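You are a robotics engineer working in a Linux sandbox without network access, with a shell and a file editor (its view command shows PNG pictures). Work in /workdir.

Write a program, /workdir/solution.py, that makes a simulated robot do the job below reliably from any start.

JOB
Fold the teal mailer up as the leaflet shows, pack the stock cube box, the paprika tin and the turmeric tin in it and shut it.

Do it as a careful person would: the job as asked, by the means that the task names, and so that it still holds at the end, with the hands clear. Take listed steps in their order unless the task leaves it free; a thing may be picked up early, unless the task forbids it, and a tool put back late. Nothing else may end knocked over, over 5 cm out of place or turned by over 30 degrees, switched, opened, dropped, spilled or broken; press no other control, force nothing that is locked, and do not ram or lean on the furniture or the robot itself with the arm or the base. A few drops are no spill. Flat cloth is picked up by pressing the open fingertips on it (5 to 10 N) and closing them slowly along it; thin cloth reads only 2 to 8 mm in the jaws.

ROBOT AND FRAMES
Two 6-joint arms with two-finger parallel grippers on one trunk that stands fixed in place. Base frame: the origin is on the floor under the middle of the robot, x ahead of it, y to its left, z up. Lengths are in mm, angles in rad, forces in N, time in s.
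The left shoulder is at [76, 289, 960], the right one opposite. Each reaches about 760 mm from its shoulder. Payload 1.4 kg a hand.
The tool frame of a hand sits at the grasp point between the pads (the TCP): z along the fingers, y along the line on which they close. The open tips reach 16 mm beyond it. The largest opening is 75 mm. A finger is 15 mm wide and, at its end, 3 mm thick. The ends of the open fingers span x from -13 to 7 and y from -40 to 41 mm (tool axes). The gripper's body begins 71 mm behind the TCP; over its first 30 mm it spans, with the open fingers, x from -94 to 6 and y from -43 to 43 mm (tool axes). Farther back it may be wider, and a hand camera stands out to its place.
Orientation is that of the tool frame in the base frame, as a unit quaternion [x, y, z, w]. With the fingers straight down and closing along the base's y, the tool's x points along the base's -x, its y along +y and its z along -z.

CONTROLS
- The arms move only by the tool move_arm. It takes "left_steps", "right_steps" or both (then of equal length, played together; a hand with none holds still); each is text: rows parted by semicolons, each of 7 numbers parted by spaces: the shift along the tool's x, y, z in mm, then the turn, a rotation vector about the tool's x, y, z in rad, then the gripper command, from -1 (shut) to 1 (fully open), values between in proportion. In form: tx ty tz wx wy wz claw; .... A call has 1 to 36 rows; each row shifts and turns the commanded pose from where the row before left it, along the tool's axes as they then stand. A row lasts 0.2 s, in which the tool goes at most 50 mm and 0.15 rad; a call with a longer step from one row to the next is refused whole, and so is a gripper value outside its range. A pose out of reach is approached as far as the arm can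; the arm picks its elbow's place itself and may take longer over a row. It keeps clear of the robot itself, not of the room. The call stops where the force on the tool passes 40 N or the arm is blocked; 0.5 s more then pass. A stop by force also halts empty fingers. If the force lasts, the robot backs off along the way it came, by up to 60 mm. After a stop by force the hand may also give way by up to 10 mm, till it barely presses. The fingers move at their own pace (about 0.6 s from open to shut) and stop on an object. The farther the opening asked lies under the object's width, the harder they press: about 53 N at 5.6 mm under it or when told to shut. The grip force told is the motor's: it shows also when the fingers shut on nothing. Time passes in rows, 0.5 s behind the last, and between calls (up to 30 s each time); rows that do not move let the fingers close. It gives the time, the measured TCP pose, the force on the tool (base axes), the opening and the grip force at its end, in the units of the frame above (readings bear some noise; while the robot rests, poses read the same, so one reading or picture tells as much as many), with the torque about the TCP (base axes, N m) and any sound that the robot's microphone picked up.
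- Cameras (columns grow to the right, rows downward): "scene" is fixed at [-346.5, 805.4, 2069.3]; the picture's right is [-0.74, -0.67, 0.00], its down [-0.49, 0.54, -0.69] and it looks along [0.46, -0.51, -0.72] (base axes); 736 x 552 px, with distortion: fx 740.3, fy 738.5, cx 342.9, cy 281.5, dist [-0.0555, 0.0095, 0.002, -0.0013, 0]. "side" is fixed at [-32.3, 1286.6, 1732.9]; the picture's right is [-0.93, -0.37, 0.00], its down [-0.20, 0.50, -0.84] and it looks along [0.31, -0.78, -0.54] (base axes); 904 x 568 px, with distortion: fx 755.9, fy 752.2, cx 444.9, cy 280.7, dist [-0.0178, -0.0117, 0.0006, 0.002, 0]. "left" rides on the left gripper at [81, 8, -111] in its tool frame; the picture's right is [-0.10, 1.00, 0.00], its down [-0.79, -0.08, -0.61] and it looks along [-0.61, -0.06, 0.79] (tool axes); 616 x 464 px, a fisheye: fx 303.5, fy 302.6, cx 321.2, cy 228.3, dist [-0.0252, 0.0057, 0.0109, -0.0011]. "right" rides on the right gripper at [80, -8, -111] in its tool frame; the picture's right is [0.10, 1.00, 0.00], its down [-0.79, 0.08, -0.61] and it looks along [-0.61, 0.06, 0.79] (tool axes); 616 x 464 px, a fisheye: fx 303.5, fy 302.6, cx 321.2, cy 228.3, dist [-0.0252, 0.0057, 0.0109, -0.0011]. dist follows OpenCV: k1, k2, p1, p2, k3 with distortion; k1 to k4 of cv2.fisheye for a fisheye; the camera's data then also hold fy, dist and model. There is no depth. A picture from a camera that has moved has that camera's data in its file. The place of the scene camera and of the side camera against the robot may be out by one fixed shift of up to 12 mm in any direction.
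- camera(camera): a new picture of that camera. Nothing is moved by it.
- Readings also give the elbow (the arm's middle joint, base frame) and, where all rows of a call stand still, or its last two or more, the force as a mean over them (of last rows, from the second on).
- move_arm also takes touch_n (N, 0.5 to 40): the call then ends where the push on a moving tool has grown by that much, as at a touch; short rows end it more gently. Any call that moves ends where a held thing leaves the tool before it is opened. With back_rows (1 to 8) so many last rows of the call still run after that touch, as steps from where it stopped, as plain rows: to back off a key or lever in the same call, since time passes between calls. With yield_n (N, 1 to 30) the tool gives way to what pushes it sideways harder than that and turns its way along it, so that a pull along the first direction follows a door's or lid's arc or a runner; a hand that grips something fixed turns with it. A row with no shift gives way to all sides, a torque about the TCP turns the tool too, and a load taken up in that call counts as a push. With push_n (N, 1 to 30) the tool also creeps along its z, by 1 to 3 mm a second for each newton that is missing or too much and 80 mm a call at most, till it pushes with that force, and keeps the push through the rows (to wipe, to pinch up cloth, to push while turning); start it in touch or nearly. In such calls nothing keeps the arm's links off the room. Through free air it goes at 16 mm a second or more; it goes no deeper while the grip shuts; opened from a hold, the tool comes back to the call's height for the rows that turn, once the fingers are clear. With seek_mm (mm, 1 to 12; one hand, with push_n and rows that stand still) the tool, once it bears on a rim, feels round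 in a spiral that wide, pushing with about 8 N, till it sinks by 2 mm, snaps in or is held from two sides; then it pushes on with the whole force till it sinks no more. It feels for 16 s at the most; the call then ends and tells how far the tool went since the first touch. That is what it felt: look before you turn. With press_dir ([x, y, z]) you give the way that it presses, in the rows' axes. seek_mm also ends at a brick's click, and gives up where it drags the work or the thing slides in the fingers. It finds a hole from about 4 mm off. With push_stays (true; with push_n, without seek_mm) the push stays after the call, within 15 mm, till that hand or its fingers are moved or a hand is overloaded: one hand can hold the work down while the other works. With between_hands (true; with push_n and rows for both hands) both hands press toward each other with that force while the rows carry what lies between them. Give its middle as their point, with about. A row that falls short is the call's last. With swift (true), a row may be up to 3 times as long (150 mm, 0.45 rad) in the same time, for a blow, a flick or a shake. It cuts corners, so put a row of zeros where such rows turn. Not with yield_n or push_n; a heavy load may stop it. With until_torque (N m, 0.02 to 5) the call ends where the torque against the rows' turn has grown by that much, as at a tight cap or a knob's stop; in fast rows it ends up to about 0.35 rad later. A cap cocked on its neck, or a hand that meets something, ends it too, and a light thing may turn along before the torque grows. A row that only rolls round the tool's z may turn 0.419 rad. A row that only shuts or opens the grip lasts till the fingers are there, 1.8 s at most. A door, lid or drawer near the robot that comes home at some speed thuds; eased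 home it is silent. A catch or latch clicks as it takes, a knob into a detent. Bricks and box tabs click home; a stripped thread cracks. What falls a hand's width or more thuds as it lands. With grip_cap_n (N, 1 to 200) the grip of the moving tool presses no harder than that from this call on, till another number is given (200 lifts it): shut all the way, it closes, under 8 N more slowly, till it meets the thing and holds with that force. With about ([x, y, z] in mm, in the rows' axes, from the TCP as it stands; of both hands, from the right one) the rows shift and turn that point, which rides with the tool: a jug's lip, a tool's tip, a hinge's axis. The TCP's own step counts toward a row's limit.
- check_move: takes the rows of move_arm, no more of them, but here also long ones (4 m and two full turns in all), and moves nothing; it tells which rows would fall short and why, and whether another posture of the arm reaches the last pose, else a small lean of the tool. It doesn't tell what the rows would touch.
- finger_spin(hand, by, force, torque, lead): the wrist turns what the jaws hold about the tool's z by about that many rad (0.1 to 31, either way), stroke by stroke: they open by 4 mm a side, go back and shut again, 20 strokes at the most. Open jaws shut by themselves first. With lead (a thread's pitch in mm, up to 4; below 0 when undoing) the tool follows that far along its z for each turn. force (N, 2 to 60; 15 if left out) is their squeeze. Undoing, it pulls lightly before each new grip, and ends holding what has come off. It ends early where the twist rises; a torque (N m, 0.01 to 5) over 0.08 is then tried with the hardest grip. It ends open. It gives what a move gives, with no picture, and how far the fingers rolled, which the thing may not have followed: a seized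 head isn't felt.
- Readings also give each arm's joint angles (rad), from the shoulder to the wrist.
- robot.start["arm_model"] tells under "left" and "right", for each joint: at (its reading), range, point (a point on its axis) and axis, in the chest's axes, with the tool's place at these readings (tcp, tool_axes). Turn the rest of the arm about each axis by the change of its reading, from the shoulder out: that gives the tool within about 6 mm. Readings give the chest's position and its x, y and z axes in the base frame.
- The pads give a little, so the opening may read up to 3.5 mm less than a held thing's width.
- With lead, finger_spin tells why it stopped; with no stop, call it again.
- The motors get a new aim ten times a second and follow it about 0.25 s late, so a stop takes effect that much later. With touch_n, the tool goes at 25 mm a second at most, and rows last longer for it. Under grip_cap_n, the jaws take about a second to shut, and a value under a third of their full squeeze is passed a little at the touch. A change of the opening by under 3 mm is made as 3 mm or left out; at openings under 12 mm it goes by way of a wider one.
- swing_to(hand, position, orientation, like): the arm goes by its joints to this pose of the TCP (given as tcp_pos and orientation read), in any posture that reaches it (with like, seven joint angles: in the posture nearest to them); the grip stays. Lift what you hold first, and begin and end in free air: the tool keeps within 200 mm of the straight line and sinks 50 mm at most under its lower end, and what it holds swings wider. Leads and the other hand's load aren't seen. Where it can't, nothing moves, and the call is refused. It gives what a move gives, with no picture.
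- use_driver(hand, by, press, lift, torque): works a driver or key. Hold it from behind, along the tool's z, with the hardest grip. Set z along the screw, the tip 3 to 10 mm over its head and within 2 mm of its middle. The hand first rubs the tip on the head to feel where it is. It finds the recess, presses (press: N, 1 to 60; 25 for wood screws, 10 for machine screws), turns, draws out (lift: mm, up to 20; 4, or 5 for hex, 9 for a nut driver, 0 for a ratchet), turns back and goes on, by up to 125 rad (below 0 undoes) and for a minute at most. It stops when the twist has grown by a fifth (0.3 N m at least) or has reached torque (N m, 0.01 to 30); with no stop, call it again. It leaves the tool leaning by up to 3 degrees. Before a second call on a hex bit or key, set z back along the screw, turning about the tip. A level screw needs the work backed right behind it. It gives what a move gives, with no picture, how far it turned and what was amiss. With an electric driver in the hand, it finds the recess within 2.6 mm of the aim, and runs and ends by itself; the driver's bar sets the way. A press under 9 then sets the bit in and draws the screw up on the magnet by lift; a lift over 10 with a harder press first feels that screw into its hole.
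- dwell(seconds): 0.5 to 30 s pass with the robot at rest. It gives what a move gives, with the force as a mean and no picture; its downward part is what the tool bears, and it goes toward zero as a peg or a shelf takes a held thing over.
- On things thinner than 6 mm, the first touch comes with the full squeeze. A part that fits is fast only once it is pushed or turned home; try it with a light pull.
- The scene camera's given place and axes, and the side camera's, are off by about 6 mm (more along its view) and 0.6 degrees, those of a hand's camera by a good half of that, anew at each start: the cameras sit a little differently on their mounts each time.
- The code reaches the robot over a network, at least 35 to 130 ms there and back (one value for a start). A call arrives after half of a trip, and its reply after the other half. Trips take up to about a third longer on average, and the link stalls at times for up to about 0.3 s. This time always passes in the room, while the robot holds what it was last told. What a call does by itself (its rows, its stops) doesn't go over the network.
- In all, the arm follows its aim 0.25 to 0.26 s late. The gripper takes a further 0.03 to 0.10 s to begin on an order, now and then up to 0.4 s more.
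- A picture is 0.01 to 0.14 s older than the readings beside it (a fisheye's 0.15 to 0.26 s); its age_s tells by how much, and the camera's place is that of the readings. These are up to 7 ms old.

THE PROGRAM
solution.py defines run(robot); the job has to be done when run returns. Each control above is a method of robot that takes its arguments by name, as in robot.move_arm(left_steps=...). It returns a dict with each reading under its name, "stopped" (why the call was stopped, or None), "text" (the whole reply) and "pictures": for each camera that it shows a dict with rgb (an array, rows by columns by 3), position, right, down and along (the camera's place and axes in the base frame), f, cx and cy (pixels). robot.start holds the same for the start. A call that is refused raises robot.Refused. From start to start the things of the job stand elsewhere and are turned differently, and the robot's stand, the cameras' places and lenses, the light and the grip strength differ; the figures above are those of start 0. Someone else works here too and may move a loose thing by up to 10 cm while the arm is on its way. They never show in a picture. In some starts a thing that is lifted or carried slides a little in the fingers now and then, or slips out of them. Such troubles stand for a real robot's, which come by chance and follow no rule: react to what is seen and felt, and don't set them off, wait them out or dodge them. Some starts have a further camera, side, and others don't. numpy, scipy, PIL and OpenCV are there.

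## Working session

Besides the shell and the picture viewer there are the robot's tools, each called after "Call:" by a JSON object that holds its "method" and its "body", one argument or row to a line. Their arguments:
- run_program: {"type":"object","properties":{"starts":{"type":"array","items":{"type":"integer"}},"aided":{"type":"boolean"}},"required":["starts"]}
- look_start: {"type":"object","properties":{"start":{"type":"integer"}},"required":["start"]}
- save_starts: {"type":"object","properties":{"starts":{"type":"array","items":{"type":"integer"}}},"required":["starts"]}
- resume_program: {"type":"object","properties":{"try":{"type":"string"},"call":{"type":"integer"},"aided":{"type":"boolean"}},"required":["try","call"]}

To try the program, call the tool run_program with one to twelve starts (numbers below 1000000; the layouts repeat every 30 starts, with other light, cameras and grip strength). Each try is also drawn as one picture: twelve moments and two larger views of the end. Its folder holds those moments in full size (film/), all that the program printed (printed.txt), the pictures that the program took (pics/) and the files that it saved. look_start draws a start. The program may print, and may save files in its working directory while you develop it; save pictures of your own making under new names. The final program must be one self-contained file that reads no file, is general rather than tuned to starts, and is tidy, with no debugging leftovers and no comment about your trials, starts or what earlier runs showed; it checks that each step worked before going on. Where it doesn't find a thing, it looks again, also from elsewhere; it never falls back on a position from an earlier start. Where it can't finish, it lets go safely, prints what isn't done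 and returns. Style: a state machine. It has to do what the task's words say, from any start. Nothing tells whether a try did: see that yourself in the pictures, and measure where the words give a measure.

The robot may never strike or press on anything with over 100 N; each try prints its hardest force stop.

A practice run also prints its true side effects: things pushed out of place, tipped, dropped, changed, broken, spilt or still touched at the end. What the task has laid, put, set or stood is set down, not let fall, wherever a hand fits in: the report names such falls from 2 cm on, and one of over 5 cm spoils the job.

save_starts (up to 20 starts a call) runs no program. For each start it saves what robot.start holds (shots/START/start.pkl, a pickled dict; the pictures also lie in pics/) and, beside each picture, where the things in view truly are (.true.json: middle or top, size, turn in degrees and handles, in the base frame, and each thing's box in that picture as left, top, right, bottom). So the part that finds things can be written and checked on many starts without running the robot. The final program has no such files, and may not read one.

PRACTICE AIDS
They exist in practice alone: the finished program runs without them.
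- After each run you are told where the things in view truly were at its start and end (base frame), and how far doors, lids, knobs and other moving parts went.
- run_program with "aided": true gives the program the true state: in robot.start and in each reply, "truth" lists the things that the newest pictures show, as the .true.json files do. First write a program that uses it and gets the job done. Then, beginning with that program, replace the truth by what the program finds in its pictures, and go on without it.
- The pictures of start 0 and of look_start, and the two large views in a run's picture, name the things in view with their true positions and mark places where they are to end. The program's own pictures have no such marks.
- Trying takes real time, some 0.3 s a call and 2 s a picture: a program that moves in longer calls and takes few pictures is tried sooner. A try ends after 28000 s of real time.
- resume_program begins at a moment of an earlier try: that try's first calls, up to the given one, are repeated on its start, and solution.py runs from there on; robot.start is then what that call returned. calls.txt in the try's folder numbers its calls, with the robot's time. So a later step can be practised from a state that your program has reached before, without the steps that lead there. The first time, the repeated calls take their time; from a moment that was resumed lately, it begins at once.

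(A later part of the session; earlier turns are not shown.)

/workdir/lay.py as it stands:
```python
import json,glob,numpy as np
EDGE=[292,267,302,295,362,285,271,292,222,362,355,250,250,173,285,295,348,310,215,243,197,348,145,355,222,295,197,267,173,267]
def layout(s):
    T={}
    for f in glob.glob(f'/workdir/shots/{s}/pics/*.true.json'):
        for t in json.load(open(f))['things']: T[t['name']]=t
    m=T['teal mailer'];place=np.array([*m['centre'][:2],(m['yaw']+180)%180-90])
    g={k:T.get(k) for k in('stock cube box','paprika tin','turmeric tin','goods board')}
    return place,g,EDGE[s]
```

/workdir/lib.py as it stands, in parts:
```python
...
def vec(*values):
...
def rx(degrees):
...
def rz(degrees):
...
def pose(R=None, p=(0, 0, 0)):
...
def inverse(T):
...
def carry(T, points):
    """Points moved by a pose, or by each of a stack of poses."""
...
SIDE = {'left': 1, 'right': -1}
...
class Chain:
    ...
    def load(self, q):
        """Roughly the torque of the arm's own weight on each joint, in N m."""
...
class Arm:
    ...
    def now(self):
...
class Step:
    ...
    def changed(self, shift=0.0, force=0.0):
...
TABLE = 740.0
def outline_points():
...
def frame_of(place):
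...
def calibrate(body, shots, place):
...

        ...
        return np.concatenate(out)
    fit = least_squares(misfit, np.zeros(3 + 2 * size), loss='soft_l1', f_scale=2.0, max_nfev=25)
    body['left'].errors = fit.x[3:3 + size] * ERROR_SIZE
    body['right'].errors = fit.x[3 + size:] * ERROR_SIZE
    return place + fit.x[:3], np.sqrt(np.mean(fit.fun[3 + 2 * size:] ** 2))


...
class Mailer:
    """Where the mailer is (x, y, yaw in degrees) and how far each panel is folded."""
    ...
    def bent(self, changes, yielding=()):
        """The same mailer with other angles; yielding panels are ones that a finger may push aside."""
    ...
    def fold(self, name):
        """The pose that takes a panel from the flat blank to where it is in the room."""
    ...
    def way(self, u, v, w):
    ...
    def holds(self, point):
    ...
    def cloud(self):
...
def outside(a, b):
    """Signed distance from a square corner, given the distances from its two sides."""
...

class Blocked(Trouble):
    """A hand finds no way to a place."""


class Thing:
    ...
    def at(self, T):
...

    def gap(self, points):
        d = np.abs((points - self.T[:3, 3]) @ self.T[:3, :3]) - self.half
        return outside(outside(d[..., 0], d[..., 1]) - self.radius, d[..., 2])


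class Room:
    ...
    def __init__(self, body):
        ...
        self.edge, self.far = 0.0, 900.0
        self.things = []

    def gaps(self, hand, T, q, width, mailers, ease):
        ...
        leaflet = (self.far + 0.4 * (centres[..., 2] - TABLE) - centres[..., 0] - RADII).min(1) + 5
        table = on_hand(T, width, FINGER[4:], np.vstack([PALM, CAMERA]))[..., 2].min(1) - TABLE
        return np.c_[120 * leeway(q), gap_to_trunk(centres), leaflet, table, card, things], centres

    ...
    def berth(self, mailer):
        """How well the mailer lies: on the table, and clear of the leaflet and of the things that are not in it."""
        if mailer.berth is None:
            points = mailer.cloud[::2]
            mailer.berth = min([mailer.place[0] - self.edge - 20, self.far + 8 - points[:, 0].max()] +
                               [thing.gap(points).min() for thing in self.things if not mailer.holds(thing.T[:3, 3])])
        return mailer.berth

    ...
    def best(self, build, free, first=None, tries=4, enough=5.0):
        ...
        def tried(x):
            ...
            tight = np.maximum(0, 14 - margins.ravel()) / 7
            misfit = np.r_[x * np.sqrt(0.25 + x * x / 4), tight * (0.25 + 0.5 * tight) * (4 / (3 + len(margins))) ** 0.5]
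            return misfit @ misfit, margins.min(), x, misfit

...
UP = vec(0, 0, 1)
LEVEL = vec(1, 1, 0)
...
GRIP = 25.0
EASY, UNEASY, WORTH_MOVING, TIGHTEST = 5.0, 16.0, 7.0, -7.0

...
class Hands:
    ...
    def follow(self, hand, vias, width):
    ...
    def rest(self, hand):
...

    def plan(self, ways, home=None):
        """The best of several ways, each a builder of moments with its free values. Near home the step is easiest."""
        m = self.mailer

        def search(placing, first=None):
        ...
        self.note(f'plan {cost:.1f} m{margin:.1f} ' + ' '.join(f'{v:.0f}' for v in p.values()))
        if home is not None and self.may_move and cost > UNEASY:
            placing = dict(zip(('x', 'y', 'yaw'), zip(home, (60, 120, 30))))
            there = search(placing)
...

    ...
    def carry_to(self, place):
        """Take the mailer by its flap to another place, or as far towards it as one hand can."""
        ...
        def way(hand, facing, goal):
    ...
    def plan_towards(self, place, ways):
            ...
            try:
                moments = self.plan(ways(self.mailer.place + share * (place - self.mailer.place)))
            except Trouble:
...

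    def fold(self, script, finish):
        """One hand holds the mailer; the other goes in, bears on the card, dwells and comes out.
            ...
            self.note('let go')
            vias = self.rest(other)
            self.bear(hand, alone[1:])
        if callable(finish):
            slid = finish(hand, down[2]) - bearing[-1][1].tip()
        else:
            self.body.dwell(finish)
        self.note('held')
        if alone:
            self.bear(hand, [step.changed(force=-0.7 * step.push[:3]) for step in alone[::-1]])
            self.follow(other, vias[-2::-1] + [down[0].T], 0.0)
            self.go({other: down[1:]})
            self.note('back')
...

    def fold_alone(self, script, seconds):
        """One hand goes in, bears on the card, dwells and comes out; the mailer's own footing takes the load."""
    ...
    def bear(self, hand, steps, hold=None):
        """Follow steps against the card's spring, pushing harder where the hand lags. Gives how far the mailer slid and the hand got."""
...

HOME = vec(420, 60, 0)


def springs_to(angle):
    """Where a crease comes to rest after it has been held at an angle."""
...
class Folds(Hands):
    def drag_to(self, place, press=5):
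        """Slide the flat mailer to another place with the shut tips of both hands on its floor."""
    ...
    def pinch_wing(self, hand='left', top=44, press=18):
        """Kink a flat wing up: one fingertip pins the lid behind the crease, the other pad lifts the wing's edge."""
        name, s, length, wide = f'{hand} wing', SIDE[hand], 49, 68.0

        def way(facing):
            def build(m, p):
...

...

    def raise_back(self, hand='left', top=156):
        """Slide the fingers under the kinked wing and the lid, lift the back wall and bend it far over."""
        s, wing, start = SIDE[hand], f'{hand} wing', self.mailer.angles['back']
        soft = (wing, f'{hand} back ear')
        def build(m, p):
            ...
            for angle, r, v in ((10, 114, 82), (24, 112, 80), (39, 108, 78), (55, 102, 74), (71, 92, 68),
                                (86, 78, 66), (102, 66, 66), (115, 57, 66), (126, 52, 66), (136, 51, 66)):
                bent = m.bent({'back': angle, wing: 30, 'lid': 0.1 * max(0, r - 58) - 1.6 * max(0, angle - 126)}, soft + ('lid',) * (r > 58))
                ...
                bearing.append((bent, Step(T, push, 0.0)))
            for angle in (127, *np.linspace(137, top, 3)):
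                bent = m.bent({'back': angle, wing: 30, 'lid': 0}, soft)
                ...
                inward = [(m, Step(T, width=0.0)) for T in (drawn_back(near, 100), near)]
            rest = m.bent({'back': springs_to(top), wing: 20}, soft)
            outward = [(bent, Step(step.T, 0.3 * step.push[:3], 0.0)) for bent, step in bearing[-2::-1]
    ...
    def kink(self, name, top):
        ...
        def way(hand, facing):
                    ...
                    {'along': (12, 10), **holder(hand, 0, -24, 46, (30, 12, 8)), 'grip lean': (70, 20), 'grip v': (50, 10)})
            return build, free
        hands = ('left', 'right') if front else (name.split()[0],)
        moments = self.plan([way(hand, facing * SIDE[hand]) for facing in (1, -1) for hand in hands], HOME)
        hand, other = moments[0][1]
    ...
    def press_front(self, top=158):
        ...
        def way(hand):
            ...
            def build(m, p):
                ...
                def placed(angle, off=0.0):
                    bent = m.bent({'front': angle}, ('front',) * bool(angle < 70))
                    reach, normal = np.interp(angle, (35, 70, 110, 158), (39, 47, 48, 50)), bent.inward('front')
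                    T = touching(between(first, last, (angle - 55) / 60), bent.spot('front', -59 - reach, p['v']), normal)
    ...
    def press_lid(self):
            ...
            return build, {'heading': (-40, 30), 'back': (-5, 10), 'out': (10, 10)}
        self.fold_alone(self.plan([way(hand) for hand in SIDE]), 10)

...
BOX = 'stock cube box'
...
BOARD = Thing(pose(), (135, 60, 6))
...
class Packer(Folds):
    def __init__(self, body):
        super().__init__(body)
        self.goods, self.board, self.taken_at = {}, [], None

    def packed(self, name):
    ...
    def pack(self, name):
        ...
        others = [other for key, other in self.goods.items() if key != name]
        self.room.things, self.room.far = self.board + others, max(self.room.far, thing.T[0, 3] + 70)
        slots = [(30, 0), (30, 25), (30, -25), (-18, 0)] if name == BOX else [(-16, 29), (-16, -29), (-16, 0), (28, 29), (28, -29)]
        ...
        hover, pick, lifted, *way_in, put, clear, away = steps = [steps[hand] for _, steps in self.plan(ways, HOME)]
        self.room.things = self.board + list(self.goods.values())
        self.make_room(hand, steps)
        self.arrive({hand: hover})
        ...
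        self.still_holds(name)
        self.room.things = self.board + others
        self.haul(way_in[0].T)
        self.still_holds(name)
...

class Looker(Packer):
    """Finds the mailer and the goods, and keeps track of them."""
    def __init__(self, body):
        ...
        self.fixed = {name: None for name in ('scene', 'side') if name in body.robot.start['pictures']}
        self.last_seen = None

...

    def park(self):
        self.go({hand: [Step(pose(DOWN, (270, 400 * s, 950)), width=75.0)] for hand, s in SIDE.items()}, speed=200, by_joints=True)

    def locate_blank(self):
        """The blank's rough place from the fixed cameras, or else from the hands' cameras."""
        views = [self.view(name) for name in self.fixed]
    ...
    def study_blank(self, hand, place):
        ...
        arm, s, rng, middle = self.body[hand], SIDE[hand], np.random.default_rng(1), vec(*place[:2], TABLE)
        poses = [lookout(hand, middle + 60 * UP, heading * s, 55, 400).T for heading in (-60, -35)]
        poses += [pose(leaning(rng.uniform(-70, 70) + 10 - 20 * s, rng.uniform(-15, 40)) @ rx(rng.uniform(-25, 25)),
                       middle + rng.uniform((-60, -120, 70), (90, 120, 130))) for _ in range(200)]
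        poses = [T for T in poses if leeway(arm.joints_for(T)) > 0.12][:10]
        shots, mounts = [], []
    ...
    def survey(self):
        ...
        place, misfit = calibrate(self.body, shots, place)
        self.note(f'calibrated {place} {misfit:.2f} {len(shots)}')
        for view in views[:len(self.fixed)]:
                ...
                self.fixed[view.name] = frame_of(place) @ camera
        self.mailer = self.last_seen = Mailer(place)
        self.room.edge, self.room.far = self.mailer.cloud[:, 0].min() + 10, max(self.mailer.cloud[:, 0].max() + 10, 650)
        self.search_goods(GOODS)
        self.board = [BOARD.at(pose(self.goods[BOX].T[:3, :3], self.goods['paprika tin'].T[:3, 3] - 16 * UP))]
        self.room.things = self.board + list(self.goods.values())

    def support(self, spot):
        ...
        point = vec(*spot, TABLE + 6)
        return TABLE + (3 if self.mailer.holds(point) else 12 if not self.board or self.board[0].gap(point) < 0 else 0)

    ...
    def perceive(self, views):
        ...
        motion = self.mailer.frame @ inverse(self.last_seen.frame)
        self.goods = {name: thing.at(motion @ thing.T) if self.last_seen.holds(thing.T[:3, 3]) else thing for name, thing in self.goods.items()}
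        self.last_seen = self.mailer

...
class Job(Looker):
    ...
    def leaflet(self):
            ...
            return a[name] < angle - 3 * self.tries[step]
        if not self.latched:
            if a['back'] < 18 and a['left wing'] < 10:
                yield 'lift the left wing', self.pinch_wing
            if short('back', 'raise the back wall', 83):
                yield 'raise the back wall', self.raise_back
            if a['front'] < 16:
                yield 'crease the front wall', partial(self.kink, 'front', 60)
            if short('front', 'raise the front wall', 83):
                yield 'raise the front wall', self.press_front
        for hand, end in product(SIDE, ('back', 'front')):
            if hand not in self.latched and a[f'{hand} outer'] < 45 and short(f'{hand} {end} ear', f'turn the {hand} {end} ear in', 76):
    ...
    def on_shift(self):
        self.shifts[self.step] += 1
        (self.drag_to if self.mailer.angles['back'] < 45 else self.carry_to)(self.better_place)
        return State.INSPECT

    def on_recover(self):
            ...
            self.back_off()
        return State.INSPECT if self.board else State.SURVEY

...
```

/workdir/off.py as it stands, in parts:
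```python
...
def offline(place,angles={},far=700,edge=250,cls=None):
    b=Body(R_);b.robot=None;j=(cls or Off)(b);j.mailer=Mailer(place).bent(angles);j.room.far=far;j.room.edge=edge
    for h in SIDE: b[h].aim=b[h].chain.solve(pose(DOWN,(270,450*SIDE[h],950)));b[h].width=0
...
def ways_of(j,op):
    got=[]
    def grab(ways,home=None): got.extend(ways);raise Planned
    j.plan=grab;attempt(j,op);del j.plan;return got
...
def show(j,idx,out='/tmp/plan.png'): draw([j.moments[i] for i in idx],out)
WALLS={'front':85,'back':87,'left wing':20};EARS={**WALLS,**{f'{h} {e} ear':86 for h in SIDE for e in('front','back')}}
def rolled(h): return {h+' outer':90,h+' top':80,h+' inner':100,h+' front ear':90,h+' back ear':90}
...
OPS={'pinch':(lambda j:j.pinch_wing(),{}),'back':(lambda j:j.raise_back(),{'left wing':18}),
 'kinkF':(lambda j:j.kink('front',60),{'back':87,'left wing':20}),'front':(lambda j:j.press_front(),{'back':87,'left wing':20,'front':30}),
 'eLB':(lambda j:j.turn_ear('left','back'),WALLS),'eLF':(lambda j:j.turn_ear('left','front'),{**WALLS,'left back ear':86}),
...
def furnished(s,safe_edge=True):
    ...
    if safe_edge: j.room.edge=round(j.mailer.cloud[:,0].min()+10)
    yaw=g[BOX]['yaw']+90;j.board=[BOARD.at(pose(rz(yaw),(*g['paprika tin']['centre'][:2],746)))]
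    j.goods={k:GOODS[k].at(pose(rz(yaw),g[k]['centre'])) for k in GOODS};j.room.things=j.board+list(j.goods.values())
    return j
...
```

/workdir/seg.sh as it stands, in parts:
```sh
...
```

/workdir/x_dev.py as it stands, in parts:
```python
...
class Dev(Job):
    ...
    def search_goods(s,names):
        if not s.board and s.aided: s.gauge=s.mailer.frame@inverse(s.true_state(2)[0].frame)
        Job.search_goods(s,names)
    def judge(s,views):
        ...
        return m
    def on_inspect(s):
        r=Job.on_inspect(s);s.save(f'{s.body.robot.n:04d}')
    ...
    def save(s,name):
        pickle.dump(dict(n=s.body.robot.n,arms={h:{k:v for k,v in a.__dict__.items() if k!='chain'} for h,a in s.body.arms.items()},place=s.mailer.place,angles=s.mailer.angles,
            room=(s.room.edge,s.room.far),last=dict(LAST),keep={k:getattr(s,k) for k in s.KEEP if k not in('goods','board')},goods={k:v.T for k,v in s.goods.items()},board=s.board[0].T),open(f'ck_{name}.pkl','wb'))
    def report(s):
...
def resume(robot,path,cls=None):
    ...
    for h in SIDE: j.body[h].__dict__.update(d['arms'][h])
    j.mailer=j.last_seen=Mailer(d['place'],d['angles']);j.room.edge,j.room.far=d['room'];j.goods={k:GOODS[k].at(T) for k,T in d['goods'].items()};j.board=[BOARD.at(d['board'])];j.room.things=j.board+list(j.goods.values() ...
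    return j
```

```bash
cd /workdir; ./seg.sh 085_start0 407 1; ./seg.sh 085_start0 495 1 | tail -22;  ./seg.sh 085_start13 547 1 | tail -22; for s in 0 13 26; do grep SEEN runs/085_start$s/log.txt | grep -o ' [FB]=[0-9]* B=[0-9]*\| B=[0-9]* ' | head -12 | tr '\n' '|'; echo; done
```

```text
== roll the right side in [407] t733
  plan 0.8 m3.7 47 -13 -28 0 -1 36 -80 -4 30
  1.0 lag[0 -1 -2] P[0 0 1] H16 s1 B=82 oR=12
  2.0 lag[1 -5 -2] P[0 1 1] H16 s0 oR=24 tR=5 iR=5
  3.0 lag[0 -5 -3] P[0 1 1] H15 s1 oR=36 tR=7 iR=6
  4.0 lag[-1 0 -0] P[0 1 1] H15 s1 oR=49
  5.0 lag[0 0 -1] P[0 1 1] H15 s1 oR=62
  6.0 lag[1 -3 -1] P[0 1 0] H14 s0 eRF=88 eRB=87 oR=77
  7.0 lag[0 -1 -0] P[0 1 -0] H16 s0 eRF=90 eRB=90 oR=90
  8.0 lag[0 0 2] P[0 2 -1] H14 s1 w36/37 tR=11 iR=10
  9.0 lag[-1 0 0] P[0 2 -1] H15 s0 w48/48 tR=27 iR=13
  10.0 lag[1 -3 -1] P[0 2 -1] H16 s0 w54/54 tR=46
  11.0 lag[0 -2 -2] P[0 2 -2] H14 s1 w54/52 tR=59 iR=16
  12.0 lag[0 -4 -4] P[0 2 -3] H15 s1 w49/48 tR=67 iR=23
  13.0 lag[0 -1 1] P[0 -1 -3] H14 s0 w43/43 B=83 eRB=91 tR=82 iR=31
  14.0 lag[-2 -1 -2] P[0 -1 -2] H14 s0 w35/37 B=84 eRB=89 oR=89 tR=90 iR=40
  15.0 lag[-3 0 -5] P[0 -1 -2] H16 s0 w29/30 B=85 eRB=90 oR=90 tR=92 iR=52
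  16.0 lag[-5 0 -6] P[-1 -1 -1] H15 s1 w20/19 eRB=91 tR=93 iR=67
  17.0 lag[-3 -4 -10] P[-1 -1 -1] H16 s1 w16/10 B=84 eRB=90 tR=82 iR=84
  17.8 lag[-6 -3 -9] P[-2 -1 -2] H15 s1 w16/2 iR=85
  18.0 lag[-4 -5 -10] P[-2 -2 -3] H15 s1 tR=81 iR=86
  18.0 lag[-4 -4 -9] P[-2 -2 -3] H14 s1 tR=80
  18.0 lag[-4 -4 -9] P[-3 -2 -4] H16 s1
  18.0 lag[-4 -4 -9] P[-3 -2 -5] H14 s1 iR=87
  18.0 lag[-4 -4 -9] P[-3 -3 -5] H15 s1 tR=79 iR=88
  18.0 lag[-5 -4 -9] P[-3 -3 -6] H16 s1
  squeezed w14.3 tR=75 iR=94
  squeezed w11.9 tR=70 iR=103
  rocked 7 w9.7 tR=71 iR=109
  rocked 13 w12.2 tR=80 iR=101 heard: click, click
  held
  SEEN (412.3,64.9,3.5) F=88 B=88 lid=-1 eLF=87 eRF=90 eLB=86 eRB=90 oR=90 tR=79 iR=100 wL=24 M(419,61,2) F=88 tR=79 iR=100
  11.0 lag[1 5 -0] P[0 -1 -2] H15 s0 w54/52 tL=65 iL=13
  12.0 lag[0 5 -0] P[1 -1 -3] H15 s1 w48/48 tL=83 iL=12
  13.0 lag[-1 -1 1] P[0 2 -3] H14 s1 w43/43 tL=99 iL=16
  14.0 lag[-3 1 -2] P[0 1 -1] H15 s1 w36/37 iL=28
  15.0 lag[-3 0 -5] P[0 1 -1] H16 s1 w29/30 iL=44
  16.0 lag[-2 0 -5] P[-1 0 0] H14 s1 w20/19 tL=98 iL=61
  17.0 lag[-2 4 -8] P[-1 0 -0] H15 s1 w18/10 tL=88 iL=74
  17.9 lag[-3 4 -7] P[-1 1 -1] H15 s1 w18/1 iL=75
  18.0 lag[-3 3 -8] P[-1 1 -2] H14 s2 tL=87 iL=76
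  18.0 lag[-3 3 -8] P[-2 1 -3] H16 s3
  18.0 lag[-4 6 -7] P[-2 2 -3] H14 s0
  18.0 lag[-3 3 -9] P[-2 2 -4] H14 s2 tL=84 iL=81
  18.0 lag[-4 4 -8] P[-2 2 -4] H15 s1 iL=82
  18.0 lag[-3 1 -9] P[-2 2 -5] H16 s3 tL=83
  squeezed w14.6 tL=78 iL=91
  squeezed w14.0 tL=76 iL=93
  squeezed w13.0 oL=89 tL=74 iL=97
  rocked 7 w13.5 eLF=91 eLB=91 oL=90 tL=72 iL=100
  rocked 13 w11.9 eLF=90 eLB=90 iL=108
  rocked 19 w14.6 tL=81 iL=100 heard: click, click
  held
  SEEN (412.9,66.5,4.5) F=89 B=89 flap=-1 eLF=90 eRF=90 eLB=90 eRB=90 oL=90 oR=90 tL=82 tR=79 iL=98 iR=100 M(419,63,4) F=89 tL=82 iL=98
  4.8 lag[0 1 -4] P[0 1 -0] H15 s2 oR=60
  5.8 lag[1 0 -3] P[0 1 -1] H16 s2 eRF=85 oR=73
  6.8 lag[2 1 -2] P[0 1 -2] H14 s1 eRF=88 eRB=89 oR=85 tR=6
  7.8 lag[4 3 0] P[0 1 -3] H14 s1 w29/29 eRF=90 eRB=90 oR=90 tR=8
  8.8 lag[3 2 -4] P[1 2 -3] H15 s1 w46/46 eRF=91 eRB=91 tR=17 iR=13
  9.8 lag[1 -1 -5] P[1 2 -3] H16 s2 w53/53 eRF=92 eRB=92 oR=91 tR=34 iR=14
  10.8 lag[2 -1 -8] P[1 1 -4] H14 s1 w53/53 eRF=93 tR=47
  11.5 lag[0 -3 -3] P[1 1 -5] H16 s2 w50/50 F=79 eRF=95 eRB=90 oR=90 tR=67 iR=13
  12.5 lag[0 2 -3] P[1 -1 -5] H14 s1 w44/45 F=80 eRF=89 eRB=89 oR=86 tR=75 iR=27
  13.5 lag[1 3 -2] P[1 -2 -4] H16 s1 w40/40 oR=87 tR=70 iR=53
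  14.5 lag[-1 2 -5] P[1 -1 -3] H13 s0 w34/33 M(367,-86,5) oR=88 tR=68 iR=67
  15.5 lag[-4 3 -6] P[1 -1 -2] H16 s1 w24/24 M(367,-87,5) F=81 tR=65 iR=89
  16.5 lag[-5 3 -8] P[0 -1 -1] H15 s1 w14/14 eRF=90 oR=89 tR=64 iR=105
  17.5 lag[-4 2 -8] P[-1 -1 -2] H15 s0 w9/5 F=82 eRB=90 oR=90 tR=65 iR=115
  18.0 lag[-5 2 -8] P[-1 -1 -3] H15 s0
  squeezed w8.6 M(366,-90,4) tR=64 iR=116
  rocked 7 w9.4 tR=66 iR=114
  rocked 13 w11.5 F=83 tR=70 iR=110
  rocked 19 w14.8 tR=72 iR=108
  rocked 25 w17.3 tR=73 iR=107
  held
  SEEN (366.2,-86.5,5.8) F=83 B=83 eLF=93 eRF=85 eLB=84 eRB=82 oR=52 tL=1 tR=40 iR=65 wL=20 wR=-1 eRF=85 oR=52 tR=40 iR=65
 B=92 | F=30 B=90| F=30 B=87| F=92 B=86| F=92 B=82| F=92 B=80| F=92 B=81| F=87 B=81| F=87 B=82| F=87 B=82| F=87 B=82| F=87 B=82|
 B=80 | B=69 | B=93 | F=30 B=91| F=30 B=91| F=30 B=89| F=30 B=88| F=51 B=86| F=86 B=86| F=86 B=87| F=86 B=88| F=86 B=78|
 B=78 | B=77 | B=77 | F=32 B=77| F=32 B=94| F=32 B=91| F=83 B=89| F=83 B=88| F=83 B=86| F=78 B=86| F=83 B=82| F=83 B=83|
```

```bash
cd /workdir; ./seg.sh 085_start26 73 1 | tail -7; ./seg.sh 085_start26 128 1;  ./seg.sh 085_start26 209 1; ./seg.sh 085_start0 177 1; ./seg.sh 085_start13 267 2
```

```text
  12.0 lag[-2 2 -4] P[-4 2 -6] H17 s4 lid=-7
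  12.0 lag[-1 3 -4] P[-4 2 -6] H14 s4 B=135 lid=-8
  12.0 lag[-2 3 -4] P[-4 2 -6] H14 s3
  12.0 lag[-1 3 -4] P[-4 2 -7] H16 s4 eLB=-2 lid=-9
  let go B=136
  TROUBLE no clear way for the right hand
  SEEN (236.6,-73.6,18.5) B=78 lid=1 flap=-1 eLF=-1 eLB=-1 eRB=-1 wL=20 M(229,-79,742,17) B=78
== raise the back wall [128] t214
  plan 0.4 m8.2 54 70 -16 -2 46 16 3 26 96 -47 -12
  TROUBLE right hand out of reach, approached as far as the arm can: row 13 (row 13: the arm would meet the other arm; short by 16.0 mm and 0.035 rad)
  SEEN (419.7,55.3,-0.8) B=77 eRF=1 eLB=-1 eRB=-1 wL=20
== raise the front wall [209] t396
  plan 4.2 m1.4 -61 -44 20 -35 41 -21 14 52 94 -7 -40
  1.0 lag[0 2 -3] P[1 0 1] H17 s0 M(429,64,-23) B=90
  2.0 lag[-3 1 -6] P[3 0 3] H15 s1 M(431,64,-24) F=48
  3.0 lag[-1 -1 -6] P[5 0 2] H12 s6 M(444,65,-30) F=54
  4.0 lag[4 -1 -1] P[5 0 0] H16 s8 M(446,65,-31) F=58 B=89
  5.0 lag[-1 -2 -2] P[6 0 -1] H14 s7 M(446,65,-32) F=77
  6.0 lag[9 -2 8] P[5 0 -3] H13 s8 M(448,65,-32) F=78
  6.6 lag[10 -5 10] P[6 -1 -3] H15 s9 M(451,64,-34) F=82
  7.2 lag[14 -5 11] P[7 -1 -3] H14 s10 M(454,64,-35) F=86
  7.8 lag[8 -6 8] P[8 -2 -4] H14 s11 M(456,63,-37) F=101
  8.8 lag[10 -5 12] P[10 -2 -8] H16 s10 M(457,63,-37) F=117
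  9.8 lag[11 -3 8] P[11 -2 -13] H13 s11 F=137 eLF=-3 eRF=-3
  10.0 lag[11 -5 6] P[11 -2 -14] H15 s10 F=139 eLF=-8 eRF=-8
  held F=140 eLF=-11 eRF=-11
  SEEN (459.0,71.8,-35.2) F=83 B=89 eLF=-1 eRF=-1 eLB=-30 eRB=-31 wL=19 F=83
== raise the front wall [177] t316
  plan 2.8 m2.3 -59 -45 19 -30 44 -20 17 47 98 -7 -38
  1.0 lag[1 1 -0] P[1 0 1] H15 s0 M(453,45,-12)
  2.0 lag[-3 -3 -4] P[3 0 3] H15 s3 M(456,47,-14) F=47
  3.0 lag[-1 -9 -2] P[5 0 3] H14 s5 M(463,48,-17) F=54 B=86
  4.0 lag[5 -10 5] P[6 -1 1] H15 s8 M(467,49,742,-19) F=60
  4.8 lag[2 -9 4] P[7 -2 1] H14 s8 M(468,49,742,-20) F=73
  5.8 lag[2 -4 3] P[7 -3 -0] H16 s9 M(469,49,-20) F=89
  6.8 lag[2 -2 2] P[7 -3 -2] H16 s8 F=102
  7.8 lag[0 0 3] P[6 -3 -5] H14 s8 F=118
  8.8 lag[-1 1 3] P[7 -3 -10] H16 s8 F=136 eLF=-2 eRF=-2
  9.8 lag[1 2 -3] P[6 -2 -15] H13 s8 F=144 eLF=-18 eRF=-18
  10.0 lag[1 1 -2] P[6 -2 -16] H16 s8 F=148 eLF=-30 eRF=-30
  held M(469,50,-20) F=156 eLF=-64 eRF=-64
  SEEN (464.2,54.0,-19.1) F=92 B=86 flap=1 eLF=-34 eRF=-34 eLB=-27 eRB=-28 wL=24 F=92 eLF=-34 eRF=-34
== raise the front wall [267] t562
  plan 2.9 m3.0 -69 -46 22 -34 40 -19 15 51 98 -4 -41
  1.0 lag[-2 -2 -1] P[1 0 1] H15 s1 M(442,196,-34) B=88
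  2.0 lag[-4 -2 -5] P[3 0 3] H15 s2 M(444,196,-35) F=43
  3.0 lag[-4 -1 -5] P[5 0 2] H14 s3 M(447,196,-37) F=54
  4.0 lag[4 1 1] P[5 -1 1] H14 s6 M(456,195,-41) F=55 B=87
  5.0 lag[9 2 4] P[5 0 -0] H14 s8 M(463,193,-45) F=61
  5.6 lag[8 3 3] P[7 0 -1] H16 s10 M(464,193,-45) F=70
  6.2 lag[6 4 2] P[7 0 -2] H16 s9 F=81
  7.1 lag[8 3 3] P[7 1 -4] H14 s9 F=88
  7.9 lag[10 0 5] P[8 1 -6] H14 s10 F=96
  8.7 lag[14 -3 13] P[9 1 -9] H15 s9 F=102
  9.7 lag[29 -4 23] P[10 0 -14] H15 s9 F=88
  10.0 lag[30 -4 20] P[11 0 -14] H15 s9 F=89
  10.0 lag[30 -4 20] P[11 0 -13] H15 s9
  10.0 lag[30 -4 20] P[11 -1 -13] H14 s9
  held
  SEEN (458.8,200.5,-43.7) F=51 B=86 lid=1 flap=1 eRF=1 eLB=-26 eRB=-28 wL=20 wR=-1 M(466,193,-46) F=51
== raise the front wall [299] t612
  plan 2.6 m4.2 -53 -46 21 -33 42 -25 15 51 101 -2 -41
  1.0 lag[-3 -4 -3] P[1 0 1] H16 s1 B=86
  2.0 lag[-7 -1 -4] P[4 0 1] H15 s2 M(466,194,-46) F=68
  3.0 lag[-2 0 -2] P[5 -1 1] H13 s2 M(467,194,-46) F=76
  4.0 lag[0 2 -0] P[5 0 -0] H16 s1 F=87
  5.0 lag[2 2 -0] P[5 0 -2] H16 s2 F=97
  6.0 lag[6 4 0] P[4 0 -4] H15 s1 F=107
  6.8 lag[7 4 4] P[5 1 -6] H15 s2 F=117
  7.8 lag[6 6 4] P[7 1 -10] H15 s1 F=134
  8.8 lag[10 6 -2] P[7 2 -15] H15 s2 F=139 eLF=-7 eRF=-7
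  9.0 lag[12 6 -3] P[8 2 -16] H14 s2 F=141 eLF=-13 eRF=-13
  9.0 lag[11 6 -2] P[9 3 -17] H16 s2 F=142 eLF=-16 eRF=-16
  9.0 lag[11 6 -2] P[9 3 -17] H15 s2 F=143 eLF=-17 eRF=-17
  9.0 lag[12 7 -2] P[10 3 -17] H15 s2 eLF=-18 eRF=-18
  9.0 lag[12 7 -1] P[11 4 -17] H16 s2 F=144 eLF=-19 eRF=-19
  9.0 lag[11 7 -1] P[11 4 -17] H15 s2 eLF=-20 eRF=-20
  held F=145 eLF=-24 eRF=-24
  SEEN (460.5,201.4,-43.9) F=86 B=86 lid=1 flap=1 eLF=-10 eRF=-10 eLB=-26 eRB=-28 wL=20 wR=-1 F=86 eLF=-10 eRF=-10
```

```bash
cd /workdir; python3 - <<'E'
import pickle,glob,numpy as np
old=None
for f in sorted(glob.glob('runs/085_start13/rec_*.pkl')):
    d=pickle.load(open(f,'rb'));t=d['T'].get('paprika tin')
    if t and (old is None or np.abs(np.array(t['centre'])-old).max()>1.5):
        old=np.array(t['centre']);print(f[-8:-4],d['kind'],d['step'],t['centre'],np.round(d['true'][0]),{k[:4]:v[:2,3].round().tolist() for k,v in d['goods'].items()})
E
./seg.sh 085_start13 170 1;./seg.sh 085_start13 57 1; tail -3 runs/085_start4/log.txt
```

```text
0057 inspect find the mailer and the goods [511.0, -61.0, 762.0] [331. 224. -24.] {'stoc': [598.0, -32.0], 'papr': [511.0, -52.0], 'turm': [428.0, -66.0]}
0110 inspect raise the back wall [514.0, -70.0, 762.0] [349. 175. -12.] {'stoc': [594.0, -37.0], 'papr': [510.0, -54.0], 'turm': [427.0, -71.0]}
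0130 inspect raise the back wall [515.0, -78.0, 762.0] [322. 132.  -2.] {'stoc': [598.0, -48.0], 'papr': [513.0, -63.0], 'turm': [429.0, -78.0]}
0170 inspect raise the back wall [515.0, -81.0, 762.0] [287. 138.   6.] {'stoc': [601.0, -57.0], 'papr': [515.0, -71.0], 'turm': [431.0, -85.0]}
0183 inspect raise the back wall [657.0, -136.0, 762.0] [417. -13.  17.] {'stoc': [600.0, -58.0], 'papr': [514.0, -76.0], 'turm': [431.0, -89.0]}
== raise the back wall [170] t303
  plan 121.5 m-15.5 56 69 -10 1 47 17 7 41 96 -34 1
  plan there 3.2 m2.9 54 70 -13 0 46 18 2 26 104 -52 -16 455 -13 18
  plan 4.3 m1.3 42 45
  took w2.5 M(288,134,742,5) B=79
  carried M(415,-19,748,15,t2) B=68 flap=6
  SEEN (417.2,-13.1,17.5) B=69 lid=1 flap=1 eRF=1 eLB=-1 eRB=-1 wL=20 wR=-1 M(415,-19,15) B=69
== lift the left wing [57] t90
  plan 0.0 m14.4 18
  shut w55.1 M(339,222,742,-25)
  lifted w36.4 M(338,221,742,-25) wL=7
  SEEN (332.0,224.5,-23.9) wL=7
  TROUBLE the right camera sees too little of the mailer
  TROUBLE the right camera sees too little of the mailer
  TROUBLE the right camera sees too little of the mailer
```

View /workdir/runs/085_start13/film.png

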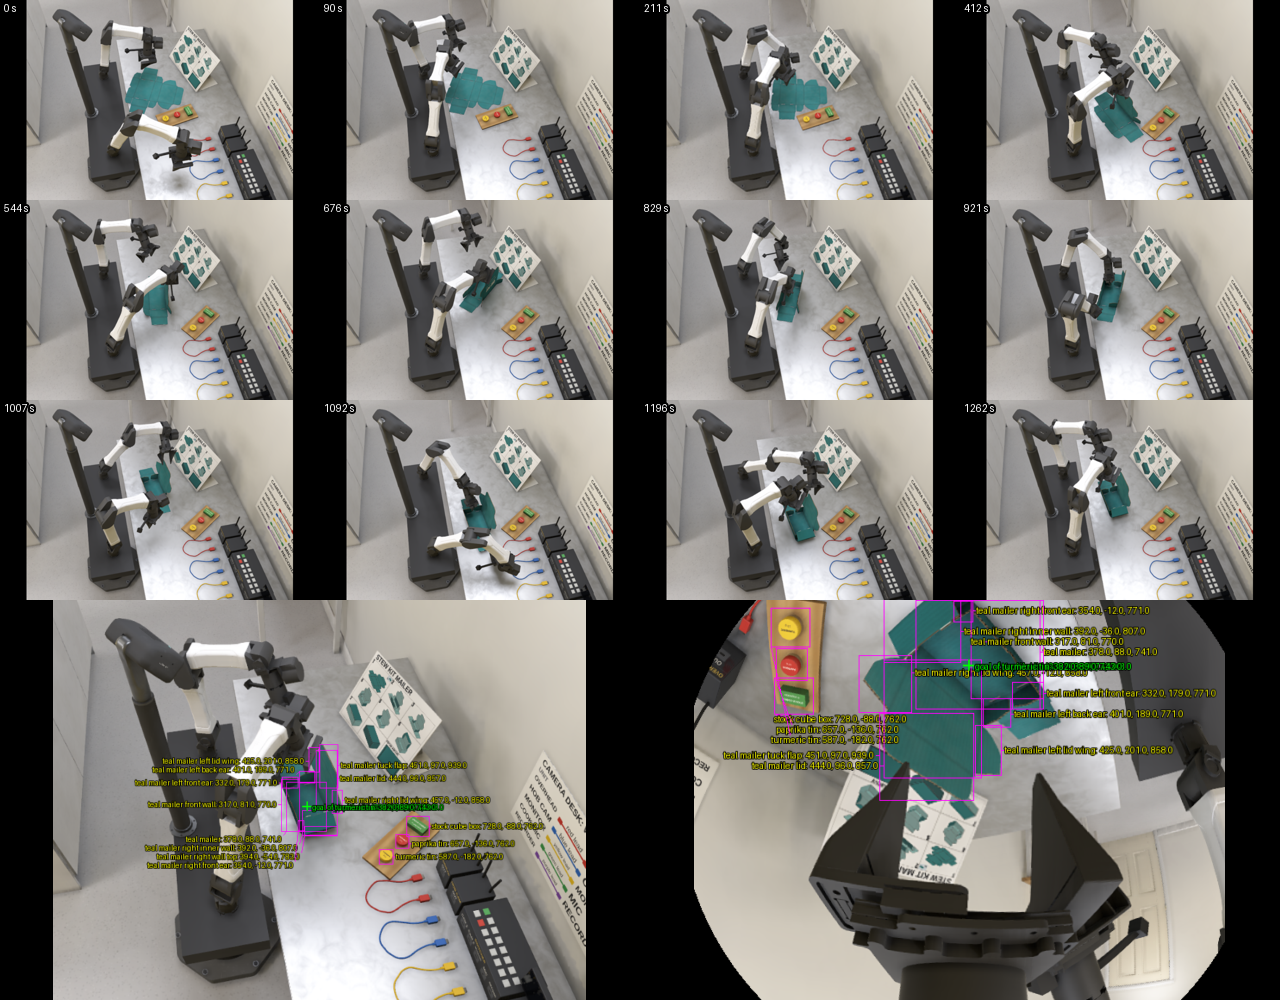

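```bash
cd /workdir; cp -r src old/src_ctx11a; cat > sub.py <<'E'
def sub(f,a,b,n=1):
    f=f if '/' in f or f.endswith('.py') else __import__('glob').glob(f'/workdir/src/{f}_*.py')[0]
    s=open(f).read();assert s.count(a)>=1,(f,a);open(f,'w').write(s.replace(a,b,n))
E
python3 - <<'E'
from sub import sub
# berth in the plane, board only
sub('f','''        """How well the mailer lies: on the table, and clear of the leaflet and of the things that are not in it."""
        if mailer.berth is None:
            points = mailer.cloud[::2]
            mailer.berth = min([mailer.place[0] - self.edge - 20, self.far + 8 - points[:, 0].max()] +
                               [thing.gap(points).min() for thing in self.things if not mailer.holds(thing.T[:3, 3])])
        return mailer.berth''','''        """How well the mailer lies: on the table, and clear of the leaflet and of the board."""
        if mailer.berth is None:
            points = mailer.bent({}).cloud[::2]
            low = points[points[:, 2] < TABLE + 45]
            mailer.berth = min(mailer.place[0] - self.edge - 20, self.far + 8 - points[:, 0].max(), self.board.gap_in_plan(low).min() - 8)
        return mailer.berth''')
sub('f','''    def gap(self, points):
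        d = np.abs((points - self.T[:3, 3]) @ self.T[:3, :3]) - self.half
        return outside(outside(d[..., 0], d[..., 1]) - self.radius, d[..., 2])
''','''    def gap_in_plan(self, points):
        d = np.abs((points[..., :2] - self.T[:2, 3]) @ self.T[:2, :2]) - self.half[:2]
        return outside(d[..., 0], d[..., 1]) - self.radius

    def gap(self, points):
        return outside(self.gap_in_plan(points), np.abs(points[..., 2] - self.T[2, 3]) - self.half[2])
''')
sub('f','''        self.things = []
''','''        self.board, self.goods, self.in_hand = None, {}, None

    @property
    def things(self):
        return [thing for name, thing in (('board', self.board), *self.goods.items()) if thing and name != self.in_hand]
''')
sub('f','''[..., 2].min(1) - TABLE
''','''[..., 2].min(1) - TABLE - 3
''')
sub('f','''class Blocked(Trouble):''','''def strangeness(x):
    """The misfit of a value that lies x spreads from the usual."""
    return x * np.sqrt(0.25 + x * x / 4)


class Blocked(Trouble):''')
sub('f','np.r_[x * np.sqrt(0.25 + x * x / 4), tight','np.r_[strangeness(x), tight')
sub('j','''        self.goods, self.board, self.taken_at = {}, [], None
''','''        self.goods, self.taken_at = self.room.goods, None
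''')
sub('j','self.room.things, self.room.far = self.board + others, max','self.room.in_hand, self.room.far = name, max')
sub('j','''        self.room.things = self.board + list(self.goods.values())
''','''        self.room.in_hand = None
''')
sub('j','''        self.room.things = self.board + others
''','''        self.room.in_hand = name
''')
sub('l','''        self.mailer = self.last_seen = Mailer(place)
        self.room.edge, self.room.far = self.mailer.cloud[:, 0].min() + 10, max(self.mailer.cloud[:, 0].max() + 10, 650)
        self.search_goods(GOODS)
        self.board = [BOARD.at(pose(self.goods[BOX].T[:3, :3], self.goods['paprika tin'].T[:3, 3] - 16 * UP))]
        self.room.things = self.board + list(self.goods.values())
''','''        self.mailer = self.last_seen = self.surveyed = Mailer(place)
        if self.room.board is None:
            self.room.edge, self.room.far = self.mailer.cloud[:, 0].min() + 10, max(self.mailer.cloud[:, 0].max() + 10, 650)
            self.search_goods(GOODS)
            self.room.board = BOARD.at(pose(self.goods[BOX].T[:3, :3], self.goods['paprika tin'].T[:3, 3] - 16 * UP))
''')
sub('l','if not self.board or self.board[0].gap(point) < 0','if not self.room.board or self.room.board.gap(point) < 0')
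sub('l','''            self.room.things = self.board + list(self.goods.values())
''','')
sub('l','self.last_seen = None','self.last_seen = self.surveyed = None')
sub('l','''        self.goods = {name: thing.at(motion @ thing.T) if self.last_seen.holds(thing.T[:3, 3]) else thing for name, thing in self.goods.items()}
''','''        self.goods.update({name: thing.at(motion @ thing.T) for name, thing in self.goods.items() if self.last_seen.holds(thing.T[:3, 3])})
''')
sub('l','''        m = self.mailer
        target = m.spot''','''        m, self.room.in_hand = self.mailer, None
        target = m.spot''')
sub('m','State.INSPECT if self.board else','State.INSPECT if self.room.board else')
# survey from far, outliers
sub('l','''        poses = [lookout(hand, middle + 60 * UP, heading * s, 55, 400).T for heading in (-60, -35)]
        poses += [pose(leaning(rng.uniform(-70, 70) + 10 - 20 * s, rng.uniform(-15, 40)) @ rx(rng.uniform(-25, 25)),
                       middle + rng.uniform((-60, -120, 70), (90, 120, 130))) for _ in range(200)]
''','''        near = middle + (arm.chain.shoulder - middle) * LEVEL * max(0, 1 - 560 / np.linalg.norm((middle - arm.chain.shoulder) * LEVEL))
        poses = [lookout(hand, middle + 60 * UP, heading * s, 55, 400).T for heading in (-60, -35)]
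        poses += [pose(leaning(rng.uniform(-70, 70) + 10 - 20 * s, rng.uniform(-15, 40)) @ rx(rng.uniform(-25, 25)),
                       near + rng.uniform((-60, -120, 70), (90, 120, 130))) for _ in range(400)]
        poses = [T for T in poses if share_in_view(T @ arm.mount, place) > 0.4]
''')
sub('l','''class Looker(Packer):''','''def share_in_view(camera, place):
    """How much of the flat blank's outline a hand's camera would see above the fingers."""
    x, y, z = carry(inverse(camera) @ frame_of(place), outline_points()[0]).T
    return np.mean((np.abs(np.arctan2(x, z)) < 0.9) & (np.abs(np.arctan2(y, z) + 0.2) < 0.55))


class Looker(Packer):''')
sub('d','''    fit = least_squares(misfit, np.zeros(3 + 2 * size), loss='soft_l1', f_scale=2.0, max_nfev=25)
''','''    fit = least_squares(misfit, np.zeros(3 + 2 * size), loss='soft_l1', f_scale=2.0, max_nfev=15)
    fit = least_squares(misfit, fit.x, loss='cauchy', f_scale=2.5, max_nfev=10)
''')
sub('d','np.sqrt(np.mean(fit.fun[3 + 2 * size:] ** 2))','np.linalg.norm(fit.fun[3 + 2 * size:].reshape(-1, 6), axis=1)')
sub('l',"{place} {misfit:.2f} {len(shots)}","{place} {np.round(misfit).astype(int)}")
sub('m','''        (self.drag_to if self.mailer.angles['back'] < 45 else self.carry_to)(self.better_place)
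        return State.INSPECT''','''        if self.mailer.angles['back'] > 45:
            self.carry_to(self.better_place)
            return State.INSPECT
        self.drag_to(self.better_place)
        flat = max(self.mailer.angles.values()) < 5
        return State.SURVEY if flat and np.linalg.norm((self.mailer.place - self.surveyed.place)[:2]) > 90 else State.INSPECT''')
sub('l','''    def park(self):
''','''    def park(self):
        for hand in SIDE if self.mailer else ():
            if self.body[hand].now[2, 3] < TABLE + 68:
                self.rest(hand)
''')
# where to work
sub('g','EASY, UNEASY, WORTH_MOVING, TIGHTEST = 5.0, 16.0, 7.0, -7.0','HOME, HOME_SPREAD = vec(420, 60, 0), vec(50, 120, 18)\nEASY, UNEASY, WORTH_MOVING, TIGHTEST = 5.0, 7.0, 3.5, -7.0')
sub('h','HOME = vec(420, 60, 0)\n\n\n','\n')
sub('g','def plan(self, ways, home=None):','def plan(self, ways, movable=True, mailer=None):')
sub('g','''Near home the step is easiest."""
        m = self.mailer
''','''It may call for a better place."""
        m = mailer or self.mailer
''')
sub('g','''        if home is not None and self.may_move and cost > UNEASY:
            placing = dict(zip(('x', 'y', 'yaw'), zip(home, (60, 120, 30))))''','''        cost += np.sum(strangeness((m.place - HOME) / HOME_SPREAD) ** 2)
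        if movable and self.may_move and cost > UNEASY:
            placing = dict(zip(('x', 'y', 'yaw'), zip(HOME, HOME_SPREAD)))''')
sub('g','share * (place - self.mailer.place)))','share * (place - self.mailer.place)), False)')
sub('h',', HOME)',')',99);sub('j',', HOME)',')')
sub('h','self.plan([way(s), way(-s)])]','self.plan([way(s), way(-s)], False)]')
sub('h','''        name, s, length, wide = f'{hand} wing', SIDE[hand], 49, 68.0
''','''        name, s, length, wide = f'{hand} wing', SIDE[hand], 49, 68.0
        self.plan([self.raising(hand)], mailer=self.mailer.bent({name: 18}))
''')
sub('h','''    def raise_back(self, hand='left', top=156):
        """Slide the fingers under the kinked wing and the lid, lift the back wall and bend it far over."""
''','''    def raise_back(self, top=None):
        self.fold(self.plan([self.raising('left', top)]), 14 if top else 5)

    def raising(self, hand, top=None):
        """The fingers slide under the kinked wing and the lid and lift the back wall. They may go on alone, and bend it far over."""
''')
sub('h','''(126, 52, 66), (136, 51, 66)):''','''(126, 52, 66), (136, 51, 66))[:10 if top else 9]:''')
sub('h','for angle in (127, *np.linspace(137, top, 3)):','for angle in (127, *np.linspace(137, top, 3)) if top else ():')
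sub('h',"m.bent({'back': springs_to(top), wing: 20}, soft)","m.bent({'back': springs_to(top or 130), wing: 20}, soft)")
sub('h','''        self.fold(self.plan([(build, free)]), 8)

    def kink''','''        return build, free

    def kink''')
sub('h','(35, 70, 110, 158), (39, 47, 48, 50)','(35, 70, 110, 158), (39, 48, 52, 52)')
sub('h',"self.fold(self.plan([way('left'), way('right')]), 8)","self.fold(self.plan([way('left'), way('right')]), 14)")
sub('h',"self.fold_alone(self.plan([way(hand) for hand in SIDE]), 10)","self.fold_alone(self.plan([way(hand) for hand in SIDE], False), 10)")
sub('g','''            vias = self.rest(other)
            self.bear(hand, alone[1:])
''','''            try:
                vias = self.rest(other)
            except Blocked:
                vias = None
            else:
                self.bear(hand, alone[1:])
''')
sub('g','''            self.bear(hand, [step.changed(force=-0.7 * step.push[:3]) for step in alone[::-1]])
            self.follow(other, vias[-2::-1] + [down[0].T], 0.0)
''','''            if vias:
                self.bear(hand, [step.changed(force=-0.7 * step.push[:3]) for step in alone[::-1]])
                self.follow(other, vias[-2::-1] + [down[0].T], 0.0)
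''')
sub('m','''        if not self.latched:
            if a['back'] < 18 and a['left wing'] < 10:
                yield 'lift the left wing', self.pinch_wing
            if short('back', 'raise the back wall', 83):
                yield 'raise the back wall', self.raise_back
            if a['front'] < 16:
                yield 'crease the front wall', partial(self.kink, 'front', 60)
            if short('front', 'raise the front wall', 83):
                yield 'raise the front wall', self.press_front
''','''        if all(angle < 45 for name, angle in a.items() if 'ear' in name):
            if a['back'] < 18 and a['left wing'] < 10:
                yield 'lift the left wing', self.pinch_wing
            if a['back'] < 62:
                yield 'raise the back wall', self.raise_back
            if a['front'] < 16:
                yield 'crease the front wall', partial(self.kink, 'front', 60)
            if short('back', 'set the back wall', 91 if a['front'] < 45 else 79):
                yield 'set the back wall', partial(self.raise_back, 160)
            if short('front', 'set the front wall', 91):
                yield 'set the front wall', self.press_front
''')
sub('x_dev.py','if not s.board and s.aided: s.gauge=s.mailer.frame@inverse(s.true_state(2)[0].frame)\n        Job.search_goods(s,names)','if s.room.board is None: s.regauge()\n        Job.search_goods(s,names)\n    def regauge(s):\n        if s.aided: s.gauge=s.mailer.frame@inverse(s.true_state(2)[0].frame)\n    def survey(s):\n        first=s.room.board is None;Job.survey(s)\n        if not first: s.regauge()')
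sub('x_dev.py',"board=s.board[0].T","board=s.room.board.T")
sub('x_dev.py',"j.mailer=j.last_seen=","j.mailer=j.last_seen=j.surveyed=")
sub('x_dev.py',"j.goods={k:GOODS[k].at(T) for k,T in d['goods'].items()};j.board=[BOARD.at(d['board'])];j.room.things=j.board+list(j.goods.values())","j.goods.update({k:GOODS[k].at(T) for k,T in d['goods'].items()});j.room.board=BOARD.at(d['board'])")
sub('x_dev.py',"    def on_inspect(s):","    def on_recover(s):\n        r=Job.on_recover(s);return State.GIVE_UP if s.mishaps>7 else r\n    def on_inspect(s):")
sub('off.py',"j.room.far=far;","j.room.board=BOARD.at(pose(p=(500,-500,746)));j.room.far=far;")
sub('off.py',"j.board=[BOARD.at(pose(rz(yaw),(*g['paprika tin']['centre'][:2],746)))]","j.room.board=BOARD.at(pose(rz(yaw),(*g['paprika tin']['centre'][:2],746)))")
sub('off.py',"j.goods={k:GOODS[k].at(pose(rz(yaw),g[k]['centre'])) for k in GOODS};j.room.things=j.board+list(j.goods.values())","j.goods.update({k:GOODS[k].at(pose(rz(yaw),g[k]['centre'])) for k in GOODS})")
sub('off.py',"def grab(ways,home=None)","def grab(ways,*a,**k)")
sub('off.py',"WALLS={'front':85,'back':87,'left wing':20};","WALLS={'front':89,'back':89,'left wing':20,**{f'{h} {e} ear':-30 for h in SIDE for e in('front','back')}};")
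sub('off.py',"{'back':87,'left wing':20}),'front':(lambda j:j.press_front(),{'back':87,'left wing':20,'front':30})","{'back':75,'left wing':20}),'setB':(lambda j:j.raise_back(160),{'back':74,'left wing':20,'front':30}),'front':(lambda j:j.press_front(),{'back':93,'left wing':20,'front':30,'left back ear':-30,'right back ear':-30})")
E
grep -n "self.board\|room.things" src/*.py; cat src/[a-y]_*.py > lib.py; cat > /tmp/t3.py <<'E'
exec(open('/workdir/off.py').read())
for s in map(int,sys.argv[1:]): sequence(s)
E
timeout 500 python3 /tmp/t3.py 0 13
```

```text
src/f_room.py:116:        self.board, self.goods, self.in_hand = None, {}, None
src/f_room.py:120:        return [thing for name, thing in (('board', self.board), *self.goods.items()) if thing and name != self.in_hand]
src/f_room.py:150:            mailer.berth = min(mailer.place[0] - self.edge - 20, self.far + 8 - points[:, 0].max(), self.board.gap_in_plan(low).min() - 8)
L0 e305 f733 [433. 108. -13.] [pinch:243>[416 53  4] c0] pinch:1 back:1 kinkF:3 setB:1 [front:20>[461 96  7] c0] front:6 eLB:4 eLF:3 eRB:5 eRF:10() kinkR:0 rollR:8 [flatten:9>[416 70 -1] c0] flatten:5 kinkL:0 rollL:4 flap:0 wingR:5 wingL:3 tuck:2 lid:0 54s
L13 e192 f650 [337. 221. -25.] [pinch:360>[358 217 -2] c0*] pinch:9() back:9(l:card=1@20 r:card=-1@16) [kinkF:11>[363 202 -9] c29**] [kinkF:38>[363 202 -9] c86**!] kinkF:38(l:card=-3@4 berth=-5@0) [setB:81>[379 212 -4] c42**] [setB:26>[381 219  9] c16] setB:3 [front:90>[454 234  8] c0] front:5 [eLB:24>[381 220 12] c1] eLB:2 eLF:5 eRB:12() eRF:6 kinkR:1 [rollR:17>[380 213  2] c3**] [rollR:20>[379 208 -5] c19**] rollR:15(berth=-2@0) flatten:3 kinkL:2 rollL:4 flap:0 [wingR:1638>[382 99  7] c0] wingR:2 wingL:4 tuck:3 lid:0 204s
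```

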